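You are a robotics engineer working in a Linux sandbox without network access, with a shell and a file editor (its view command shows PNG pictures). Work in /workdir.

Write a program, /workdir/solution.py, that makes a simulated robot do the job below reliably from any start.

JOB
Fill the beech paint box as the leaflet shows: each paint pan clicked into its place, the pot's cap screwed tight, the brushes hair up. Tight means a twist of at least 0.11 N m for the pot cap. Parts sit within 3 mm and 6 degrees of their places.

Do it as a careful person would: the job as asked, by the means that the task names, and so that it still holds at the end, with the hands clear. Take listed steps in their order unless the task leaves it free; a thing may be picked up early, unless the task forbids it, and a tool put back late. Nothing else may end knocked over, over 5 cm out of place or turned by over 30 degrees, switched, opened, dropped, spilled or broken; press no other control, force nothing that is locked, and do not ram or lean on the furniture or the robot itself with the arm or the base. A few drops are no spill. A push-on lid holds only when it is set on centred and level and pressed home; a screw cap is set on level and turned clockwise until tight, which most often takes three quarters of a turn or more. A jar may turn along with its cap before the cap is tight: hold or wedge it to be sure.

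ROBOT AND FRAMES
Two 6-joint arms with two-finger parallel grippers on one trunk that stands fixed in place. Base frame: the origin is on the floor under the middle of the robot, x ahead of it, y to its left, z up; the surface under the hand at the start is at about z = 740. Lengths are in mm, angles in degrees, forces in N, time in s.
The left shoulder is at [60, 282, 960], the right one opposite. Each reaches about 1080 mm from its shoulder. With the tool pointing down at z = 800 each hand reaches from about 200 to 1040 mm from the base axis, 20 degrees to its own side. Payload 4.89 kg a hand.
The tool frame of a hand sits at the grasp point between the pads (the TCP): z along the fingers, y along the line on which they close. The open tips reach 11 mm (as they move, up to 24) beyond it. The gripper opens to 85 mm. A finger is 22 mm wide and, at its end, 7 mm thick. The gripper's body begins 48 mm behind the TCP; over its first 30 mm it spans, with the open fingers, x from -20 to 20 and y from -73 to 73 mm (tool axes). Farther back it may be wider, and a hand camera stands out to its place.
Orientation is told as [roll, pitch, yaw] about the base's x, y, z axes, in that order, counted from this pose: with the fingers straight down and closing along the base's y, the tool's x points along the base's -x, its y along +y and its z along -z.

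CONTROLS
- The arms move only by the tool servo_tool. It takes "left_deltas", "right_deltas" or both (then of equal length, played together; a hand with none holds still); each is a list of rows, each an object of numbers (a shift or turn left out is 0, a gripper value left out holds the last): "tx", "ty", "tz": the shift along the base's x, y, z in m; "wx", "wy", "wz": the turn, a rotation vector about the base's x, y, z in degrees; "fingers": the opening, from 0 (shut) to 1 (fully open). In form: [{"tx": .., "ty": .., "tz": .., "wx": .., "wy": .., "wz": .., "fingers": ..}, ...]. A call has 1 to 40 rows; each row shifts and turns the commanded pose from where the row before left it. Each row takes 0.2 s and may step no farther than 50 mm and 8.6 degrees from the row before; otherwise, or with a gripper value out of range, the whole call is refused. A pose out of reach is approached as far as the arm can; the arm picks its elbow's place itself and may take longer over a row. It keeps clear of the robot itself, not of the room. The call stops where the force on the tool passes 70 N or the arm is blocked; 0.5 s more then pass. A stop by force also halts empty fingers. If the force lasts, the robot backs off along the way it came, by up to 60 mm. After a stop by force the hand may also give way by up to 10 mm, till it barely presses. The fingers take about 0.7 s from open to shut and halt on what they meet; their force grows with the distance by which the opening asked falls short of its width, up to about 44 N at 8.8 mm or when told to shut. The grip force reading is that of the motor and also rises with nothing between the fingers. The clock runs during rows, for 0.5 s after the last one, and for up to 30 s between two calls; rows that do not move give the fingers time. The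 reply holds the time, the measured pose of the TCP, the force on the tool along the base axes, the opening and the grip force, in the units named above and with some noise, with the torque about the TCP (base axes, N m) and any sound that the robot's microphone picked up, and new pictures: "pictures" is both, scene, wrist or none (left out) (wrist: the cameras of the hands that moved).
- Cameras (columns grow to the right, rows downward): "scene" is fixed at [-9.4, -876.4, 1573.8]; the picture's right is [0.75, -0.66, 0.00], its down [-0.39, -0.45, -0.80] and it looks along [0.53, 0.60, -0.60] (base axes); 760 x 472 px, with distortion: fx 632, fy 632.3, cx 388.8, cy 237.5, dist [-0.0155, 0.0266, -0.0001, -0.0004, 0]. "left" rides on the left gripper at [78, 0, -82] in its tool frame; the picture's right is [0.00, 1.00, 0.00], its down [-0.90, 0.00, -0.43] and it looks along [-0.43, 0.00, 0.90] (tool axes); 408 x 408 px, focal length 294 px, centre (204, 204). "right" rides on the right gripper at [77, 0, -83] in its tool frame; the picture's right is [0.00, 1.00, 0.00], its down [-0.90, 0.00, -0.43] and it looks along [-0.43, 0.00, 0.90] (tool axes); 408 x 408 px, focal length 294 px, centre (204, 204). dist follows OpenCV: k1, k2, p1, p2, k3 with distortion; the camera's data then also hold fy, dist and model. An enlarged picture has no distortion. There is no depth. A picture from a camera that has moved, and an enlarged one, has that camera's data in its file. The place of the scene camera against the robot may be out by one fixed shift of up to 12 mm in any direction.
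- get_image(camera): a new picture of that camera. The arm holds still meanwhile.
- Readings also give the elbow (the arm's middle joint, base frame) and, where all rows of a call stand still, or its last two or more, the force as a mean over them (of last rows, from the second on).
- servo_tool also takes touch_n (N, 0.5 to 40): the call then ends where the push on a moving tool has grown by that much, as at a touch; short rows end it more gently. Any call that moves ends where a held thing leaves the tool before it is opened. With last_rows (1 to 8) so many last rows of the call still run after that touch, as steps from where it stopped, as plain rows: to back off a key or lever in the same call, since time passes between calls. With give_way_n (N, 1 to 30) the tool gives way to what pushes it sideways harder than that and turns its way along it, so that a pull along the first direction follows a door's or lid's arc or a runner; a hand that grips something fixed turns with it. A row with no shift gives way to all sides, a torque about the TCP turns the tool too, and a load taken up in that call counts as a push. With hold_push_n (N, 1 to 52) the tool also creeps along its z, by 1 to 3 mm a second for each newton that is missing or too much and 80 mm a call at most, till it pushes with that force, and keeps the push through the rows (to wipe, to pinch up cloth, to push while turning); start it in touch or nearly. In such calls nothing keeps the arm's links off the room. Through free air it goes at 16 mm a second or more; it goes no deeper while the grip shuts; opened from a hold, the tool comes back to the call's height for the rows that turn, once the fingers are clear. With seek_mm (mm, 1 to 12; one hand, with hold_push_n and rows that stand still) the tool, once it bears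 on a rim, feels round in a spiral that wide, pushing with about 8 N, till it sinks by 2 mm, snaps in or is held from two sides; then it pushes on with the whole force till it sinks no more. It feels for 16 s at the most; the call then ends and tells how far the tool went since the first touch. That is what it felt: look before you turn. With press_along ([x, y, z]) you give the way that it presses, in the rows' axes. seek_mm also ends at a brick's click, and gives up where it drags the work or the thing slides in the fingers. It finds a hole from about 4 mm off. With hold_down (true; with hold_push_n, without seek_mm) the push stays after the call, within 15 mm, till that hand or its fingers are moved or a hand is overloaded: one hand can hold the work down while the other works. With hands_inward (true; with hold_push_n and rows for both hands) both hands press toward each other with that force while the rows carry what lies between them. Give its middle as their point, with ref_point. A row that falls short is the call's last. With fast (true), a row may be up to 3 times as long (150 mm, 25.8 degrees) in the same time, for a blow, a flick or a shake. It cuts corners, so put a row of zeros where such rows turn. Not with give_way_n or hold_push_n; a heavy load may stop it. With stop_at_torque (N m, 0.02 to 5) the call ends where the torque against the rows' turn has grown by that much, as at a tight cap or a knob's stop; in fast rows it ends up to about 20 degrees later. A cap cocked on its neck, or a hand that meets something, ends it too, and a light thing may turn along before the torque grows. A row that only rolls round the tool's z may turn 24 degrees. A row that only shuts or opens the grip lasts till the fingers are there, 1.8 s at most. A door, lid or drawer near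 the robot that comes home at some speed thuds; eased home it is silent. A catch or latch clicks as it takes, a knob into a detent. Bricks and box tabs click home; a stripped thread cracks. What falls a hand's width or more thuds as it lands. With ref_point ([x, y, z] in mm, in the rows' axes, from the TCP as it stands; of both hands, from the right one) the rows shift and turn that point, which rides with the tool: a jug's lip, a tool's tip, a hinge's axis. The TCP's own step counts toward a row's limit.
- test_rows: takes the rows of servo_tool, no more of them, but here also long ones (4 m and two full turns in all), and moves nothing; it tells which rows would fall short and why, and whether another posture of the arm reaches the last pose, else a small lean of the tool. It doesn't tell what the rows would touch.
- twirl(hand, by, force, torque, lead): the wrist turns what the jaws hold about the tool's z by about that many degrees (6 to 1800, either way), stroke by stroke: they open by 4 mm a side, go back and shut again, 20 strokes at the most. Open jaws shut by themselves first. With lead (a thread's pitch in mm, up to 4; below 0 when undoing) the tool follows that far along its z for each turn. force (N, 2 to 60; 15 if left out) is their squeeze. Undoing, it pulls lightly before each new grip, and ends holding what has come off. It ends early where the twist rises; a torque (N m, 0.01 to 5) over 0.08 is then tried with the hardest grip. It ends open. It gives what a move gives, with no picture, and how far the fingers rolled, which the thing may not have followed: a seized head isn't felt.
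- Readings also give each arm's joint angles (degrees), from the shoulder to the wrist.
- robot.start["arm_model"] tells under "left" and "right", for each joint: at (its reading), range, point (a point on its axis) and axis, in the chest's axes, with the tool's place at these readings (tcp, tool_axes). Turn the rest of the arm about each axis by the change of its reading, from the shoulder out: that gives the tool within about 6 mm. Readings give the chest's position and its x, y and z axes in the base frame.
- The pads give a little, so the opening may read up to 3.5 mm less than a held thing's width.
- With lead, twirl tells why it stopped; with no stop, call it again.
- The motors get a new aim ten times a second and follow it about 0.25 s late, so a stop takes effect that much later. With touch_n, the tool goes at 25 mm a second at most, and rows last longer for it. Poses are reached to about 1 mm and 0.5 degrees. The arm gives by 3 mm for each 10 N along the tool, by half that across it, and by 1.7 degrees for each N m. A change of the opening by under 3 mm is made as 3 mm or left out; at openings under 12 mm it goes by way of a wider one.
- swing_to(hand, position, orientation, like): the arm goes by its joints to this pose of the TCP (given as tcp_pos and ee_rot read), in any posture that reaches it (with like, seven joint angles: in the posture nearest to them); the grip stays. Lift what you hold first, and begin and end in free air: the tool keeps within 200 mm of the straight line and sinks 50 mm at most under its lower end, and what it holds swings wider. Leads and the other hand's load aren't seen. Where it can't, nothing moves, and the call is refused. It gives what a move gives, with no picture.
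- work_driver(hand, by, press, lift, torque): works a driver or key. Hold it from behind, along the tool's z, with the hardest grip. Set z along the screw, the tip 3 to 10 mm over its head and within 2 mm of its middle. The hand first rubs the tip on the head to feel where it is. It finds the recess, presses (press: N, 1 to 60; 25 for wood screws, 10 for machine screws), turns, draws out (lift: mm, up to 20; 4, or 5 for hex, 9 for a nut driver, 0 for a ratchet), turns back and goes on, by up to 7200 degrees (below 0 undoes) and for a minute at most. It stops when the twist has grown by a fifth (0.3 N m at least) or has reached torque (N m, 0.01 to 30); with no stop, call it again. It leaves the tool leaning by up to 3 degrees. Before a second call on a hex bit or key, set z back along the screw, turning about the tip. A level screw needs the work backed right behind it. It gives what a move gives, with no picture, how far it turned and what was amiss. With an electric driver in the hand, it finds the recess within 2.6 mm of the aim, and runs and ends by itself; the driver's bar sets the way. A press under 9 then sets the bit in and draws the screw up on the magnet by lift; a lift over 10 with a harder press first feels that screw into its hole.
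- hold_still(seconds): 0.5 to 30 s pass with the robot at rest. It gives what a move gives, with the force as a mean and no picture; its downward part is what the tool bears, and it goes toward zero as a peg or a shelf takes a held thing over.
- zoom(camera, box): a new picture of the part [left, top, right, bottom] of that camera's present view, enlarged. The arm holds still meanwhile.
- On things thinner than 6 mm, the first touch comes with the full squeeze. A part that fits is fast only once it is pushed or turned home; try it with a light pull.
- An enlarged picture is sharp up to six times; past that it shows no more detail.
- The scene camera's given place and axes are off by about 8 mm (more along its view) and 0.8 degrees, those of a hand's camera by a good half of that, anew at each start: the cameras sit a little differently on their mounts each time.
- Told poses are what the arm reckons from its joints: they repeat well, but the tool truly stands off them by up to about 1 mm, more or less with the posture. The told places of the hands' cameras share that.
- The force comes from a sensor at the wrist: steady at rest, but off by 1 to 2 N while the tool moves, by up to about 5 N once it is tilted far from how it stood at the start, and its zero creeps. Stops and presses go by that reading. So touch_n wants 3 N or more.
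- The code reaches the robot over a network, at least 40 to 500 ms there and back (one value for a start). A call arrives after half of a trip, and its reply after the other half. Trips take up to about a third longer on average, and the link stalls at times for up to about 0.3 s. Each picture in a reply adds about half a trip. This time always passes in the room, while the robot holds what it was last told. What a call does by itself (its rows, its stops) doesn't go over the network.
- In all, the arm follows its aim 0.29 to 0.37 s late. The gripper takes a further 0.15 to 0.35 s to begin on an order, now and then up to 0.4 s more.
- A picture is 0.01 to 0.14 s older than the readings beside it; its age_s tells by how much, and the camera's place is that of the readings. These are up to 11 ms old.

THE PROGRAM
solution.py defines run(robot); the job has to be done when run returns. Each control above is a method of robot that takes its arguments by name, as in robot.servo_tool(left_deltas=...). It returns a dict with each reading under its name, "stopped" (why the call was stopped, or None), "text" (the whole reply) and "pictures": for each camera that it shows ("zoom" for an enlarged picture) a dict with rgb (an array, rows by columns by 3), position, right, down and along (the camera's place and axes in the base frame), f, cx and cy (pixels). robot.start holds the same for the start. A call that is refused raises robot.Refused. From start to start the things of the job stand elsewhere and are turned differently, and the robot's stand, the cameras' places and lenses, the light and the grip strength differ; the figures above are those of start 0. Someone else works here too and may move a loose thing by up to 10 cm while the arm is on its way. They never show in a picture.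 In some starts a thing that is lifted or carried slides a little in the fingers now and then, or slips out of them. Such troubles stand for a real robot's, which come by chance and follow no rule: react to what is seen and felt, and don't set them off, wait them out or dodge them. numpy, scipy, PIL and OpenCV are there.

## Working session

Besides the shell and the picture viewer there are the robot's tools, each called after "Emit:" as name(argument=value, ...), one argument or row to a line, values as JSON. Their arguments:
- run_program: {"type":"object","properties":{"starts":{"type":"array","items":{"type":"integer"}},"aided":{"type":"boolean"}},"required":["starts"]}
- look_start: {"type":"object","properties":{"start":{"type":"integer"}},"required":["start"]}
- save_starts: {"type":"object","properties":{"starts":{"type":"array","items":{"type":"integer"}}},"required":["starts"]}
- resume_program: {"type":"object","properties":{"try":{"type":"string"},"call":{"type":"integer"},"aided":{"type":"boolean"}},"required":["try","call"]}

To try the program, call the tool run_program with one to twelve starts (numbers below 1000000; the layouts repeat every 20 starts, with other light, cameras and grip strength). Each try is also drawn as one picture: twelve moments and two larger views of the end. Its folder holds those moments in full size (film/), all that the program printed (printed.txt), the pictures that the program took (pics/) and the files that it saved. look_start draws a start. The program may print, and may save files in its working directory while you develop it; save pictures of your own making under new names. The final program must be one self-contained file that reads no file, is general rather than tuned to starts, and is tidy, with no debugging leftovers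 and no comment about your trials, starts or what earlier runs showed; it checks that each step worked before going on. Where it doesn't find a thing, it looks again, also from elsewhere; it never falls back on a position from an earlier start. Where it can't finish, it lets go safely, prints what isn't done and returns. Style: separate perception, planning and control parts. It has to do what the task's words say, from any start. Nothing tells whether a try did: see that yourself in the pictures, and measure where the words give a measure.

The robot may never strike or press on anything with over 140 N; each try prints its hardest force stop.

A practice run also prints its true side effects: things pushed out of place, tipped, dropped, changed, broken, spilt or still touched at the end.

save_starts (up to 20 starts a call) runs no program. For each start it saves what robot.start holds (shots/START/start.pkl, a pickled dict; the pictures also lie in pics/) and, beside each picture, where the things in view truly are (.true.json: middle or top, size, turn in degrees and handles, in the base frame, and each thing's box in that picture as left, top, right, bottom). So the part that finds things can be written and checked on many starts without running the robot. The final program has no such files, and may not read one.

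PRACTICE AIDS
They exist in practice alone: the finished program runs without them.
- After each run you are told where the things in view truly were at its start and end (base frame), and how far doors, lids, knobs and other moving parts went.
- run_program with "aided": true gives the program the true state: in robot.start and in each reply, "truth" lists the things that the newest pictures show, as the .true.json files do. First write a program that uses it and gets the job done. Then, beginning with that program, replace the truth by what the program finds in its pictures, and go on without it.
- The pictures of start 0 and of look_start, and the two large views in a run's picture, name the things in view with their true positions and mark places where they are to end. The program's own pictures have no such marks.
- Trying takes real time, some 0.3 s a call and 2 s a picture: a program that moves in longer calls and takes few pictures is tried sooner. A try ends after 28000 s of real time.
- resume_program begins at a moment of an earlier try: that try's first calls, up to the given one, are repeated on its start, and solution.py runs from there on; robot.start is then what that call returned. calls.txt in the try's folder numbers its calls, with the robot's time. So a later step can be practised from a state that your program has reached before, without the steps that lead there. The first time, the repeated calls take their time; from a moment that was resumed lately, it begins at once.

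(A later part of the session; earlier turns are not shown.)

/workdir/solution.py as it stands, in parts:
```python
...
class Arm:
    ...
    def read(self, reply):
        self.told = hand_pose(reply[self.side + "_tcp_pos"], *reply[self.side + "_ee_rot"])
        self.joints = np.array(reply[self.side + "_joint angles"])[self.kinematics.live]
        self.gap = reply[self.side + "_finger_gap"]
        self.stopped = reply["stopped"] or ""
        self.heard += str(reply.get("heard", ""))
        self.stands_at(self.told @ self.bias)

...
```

View /workdir/viz/m038a.png

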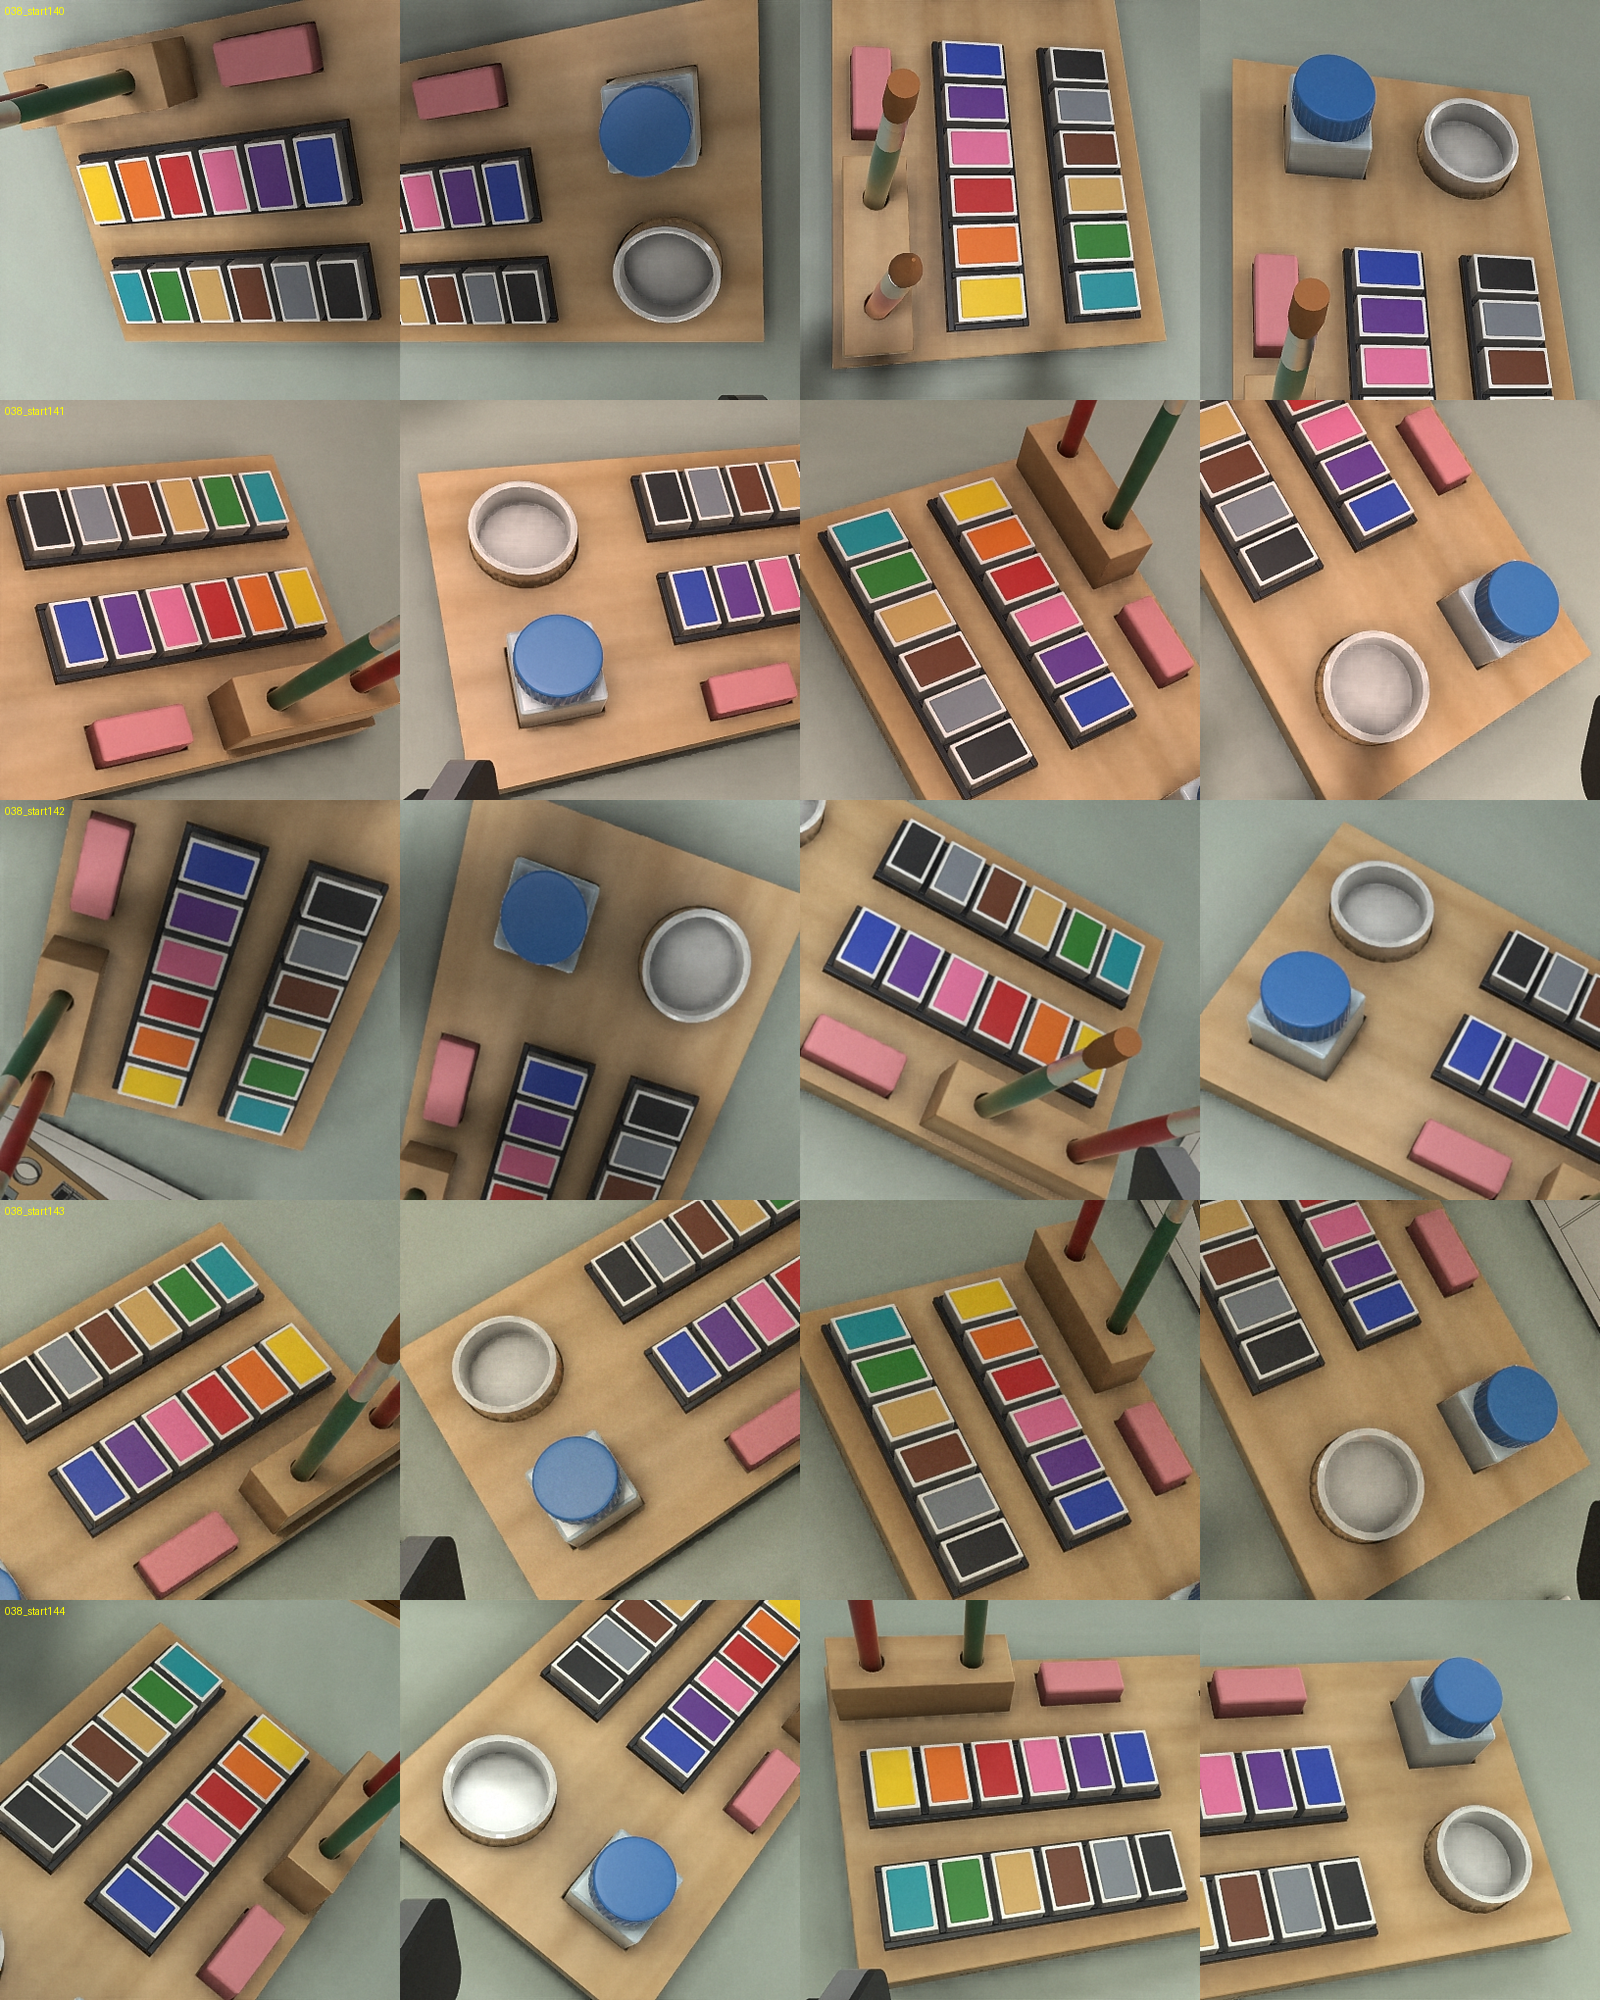

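View /workdir/viz/m038b.png

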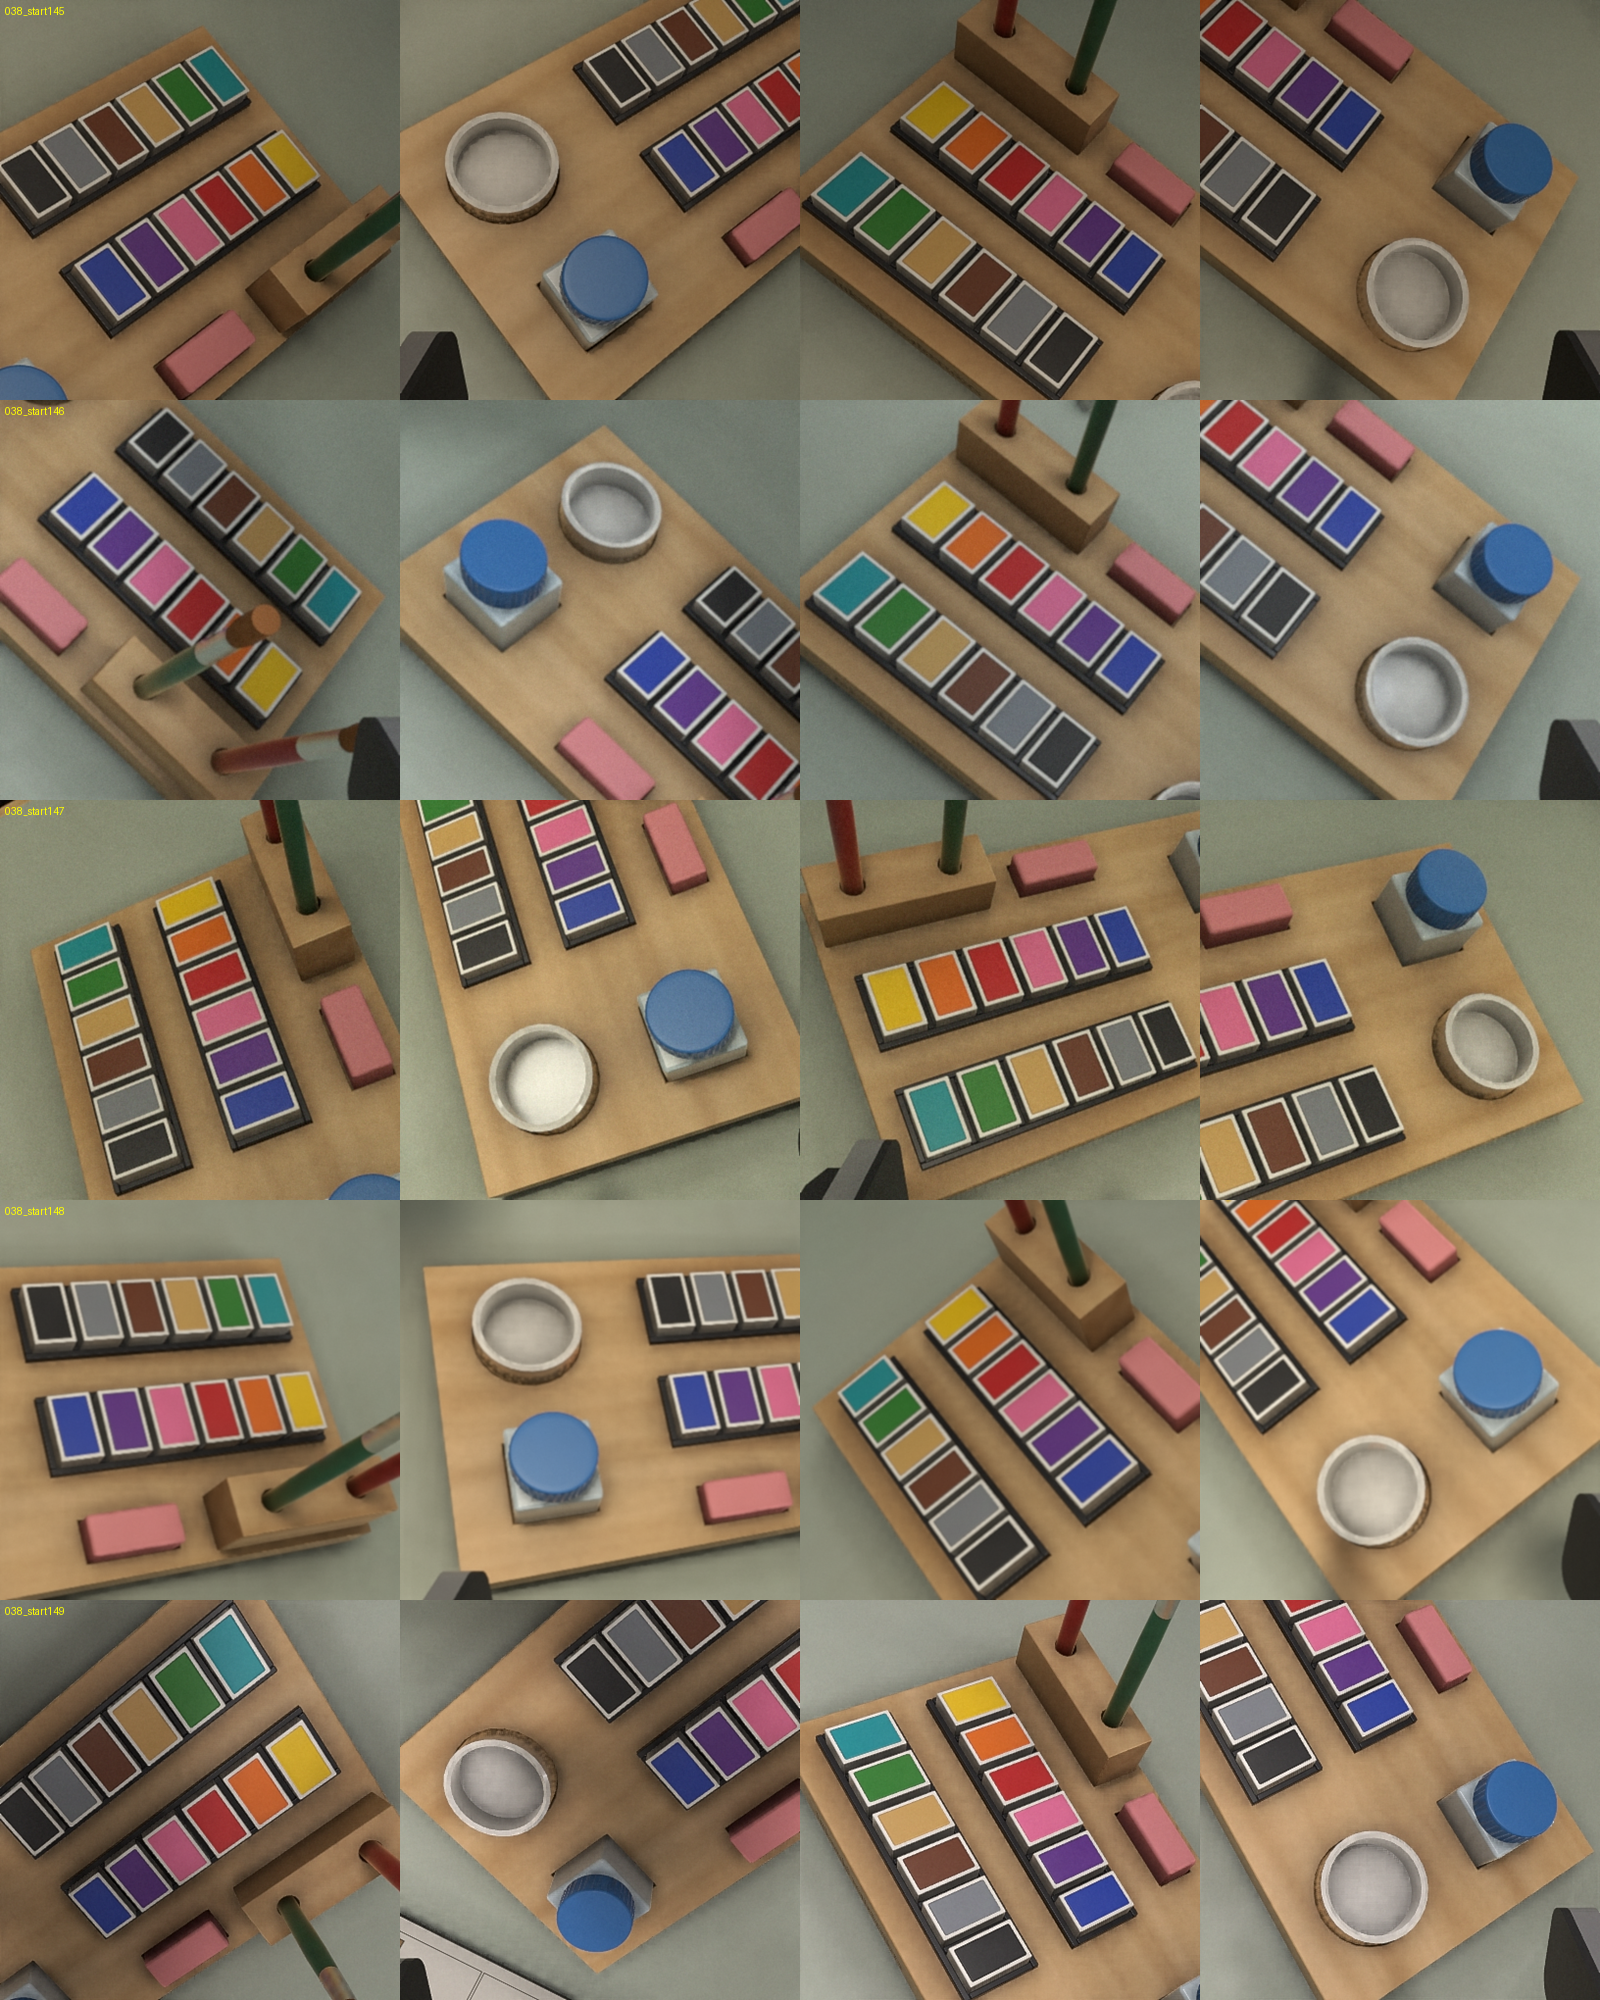

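```bash
cd /workdir; sed -n 1,40p solution.py; grep -n "open(\|pickle\|truth\|\.save(\|imwrite\|TODO\|sleep" solution.py; grep -n "print(" solution.py; python3 -m py_compile solution.py && echo compiled; md5sum solution.py
```

```text
"""Fill the beech paint box as its leaflet shows.

The file has four parts: geometry (frames, solids, the known shapes of the things),
perception (pictures to poses), planning (poses to safe arm motions) and control
(the robot calls, and the job itself).  Lengths are in mm and angles in degrees.
"""
from copy import copy
from dataclasses import dataclass, field, replace
from functools import cached_property, lru_cache, partial
from itertools import chain, combinations, product
from operator import attrgetter, itemgetter

import cv2
import numpy as np
from numpy.lib.stride_tricks import sliding_window_view
from scipy.optimize import least_squares, linear_sum_assignment
from scipy.spatial import ConvexHull
from scipy.spatial.transform import Rotation, Slerp

# ======================================================================================
# Geometry
# ======================================================================================

X, Y, Z = np.eye(3)
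FINGERS_DOWN = np.diag([-1.0, 1.0, -1.0])
first = itemgetter(0)


def rot(vector):
    """The rotation matrix of a rotation vector in degrees."""
    return cv2.Rodrigues(np.radians(np.asarray(vector, float)))[0]


def rotvec(matrix):
    """The rotation vector, in degrees, of a rotation matrix or a pose."""
    return Rotation.from_matrix(matrix[:3, :3]).as_rotvec(degrees=True)


def frame(position=(0, 0, 0), rotation=np.eye(3)):
    pose = np.eye(4)
1755:            print(f"Trying again, as {trouble}.")
2475:                print(f"The {thing.name}: {trouble}.")
2498:            print(f"The hands could not be parked, as {trouble}.")
2500:        print("Not done: " + ", ".join(undone) if undone else "The paint box is filled.")
2508:        print(f"Stopped, as {trouble}.")
compiled
992eaf5a57e5564ea7db4ee3541b695e  solution.py
```

```bash
cd /workdir && md5sum solution.py dev/solution_v037.py && python3 -c "import ast;ast.parse(open('solution.py').read());print('parses')" && wc -l solution.py && grep -nE "open\(|np\.load|imread|imwrite|pickle|truth" solution.py | head
```

```text
992eaf5a57e5564ea7db4ee3541b695e  solution.py
992eaf5a57e5564ea7db4ee3541b695e  dev/solution_v037.py
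parses
2510 solution.py
```

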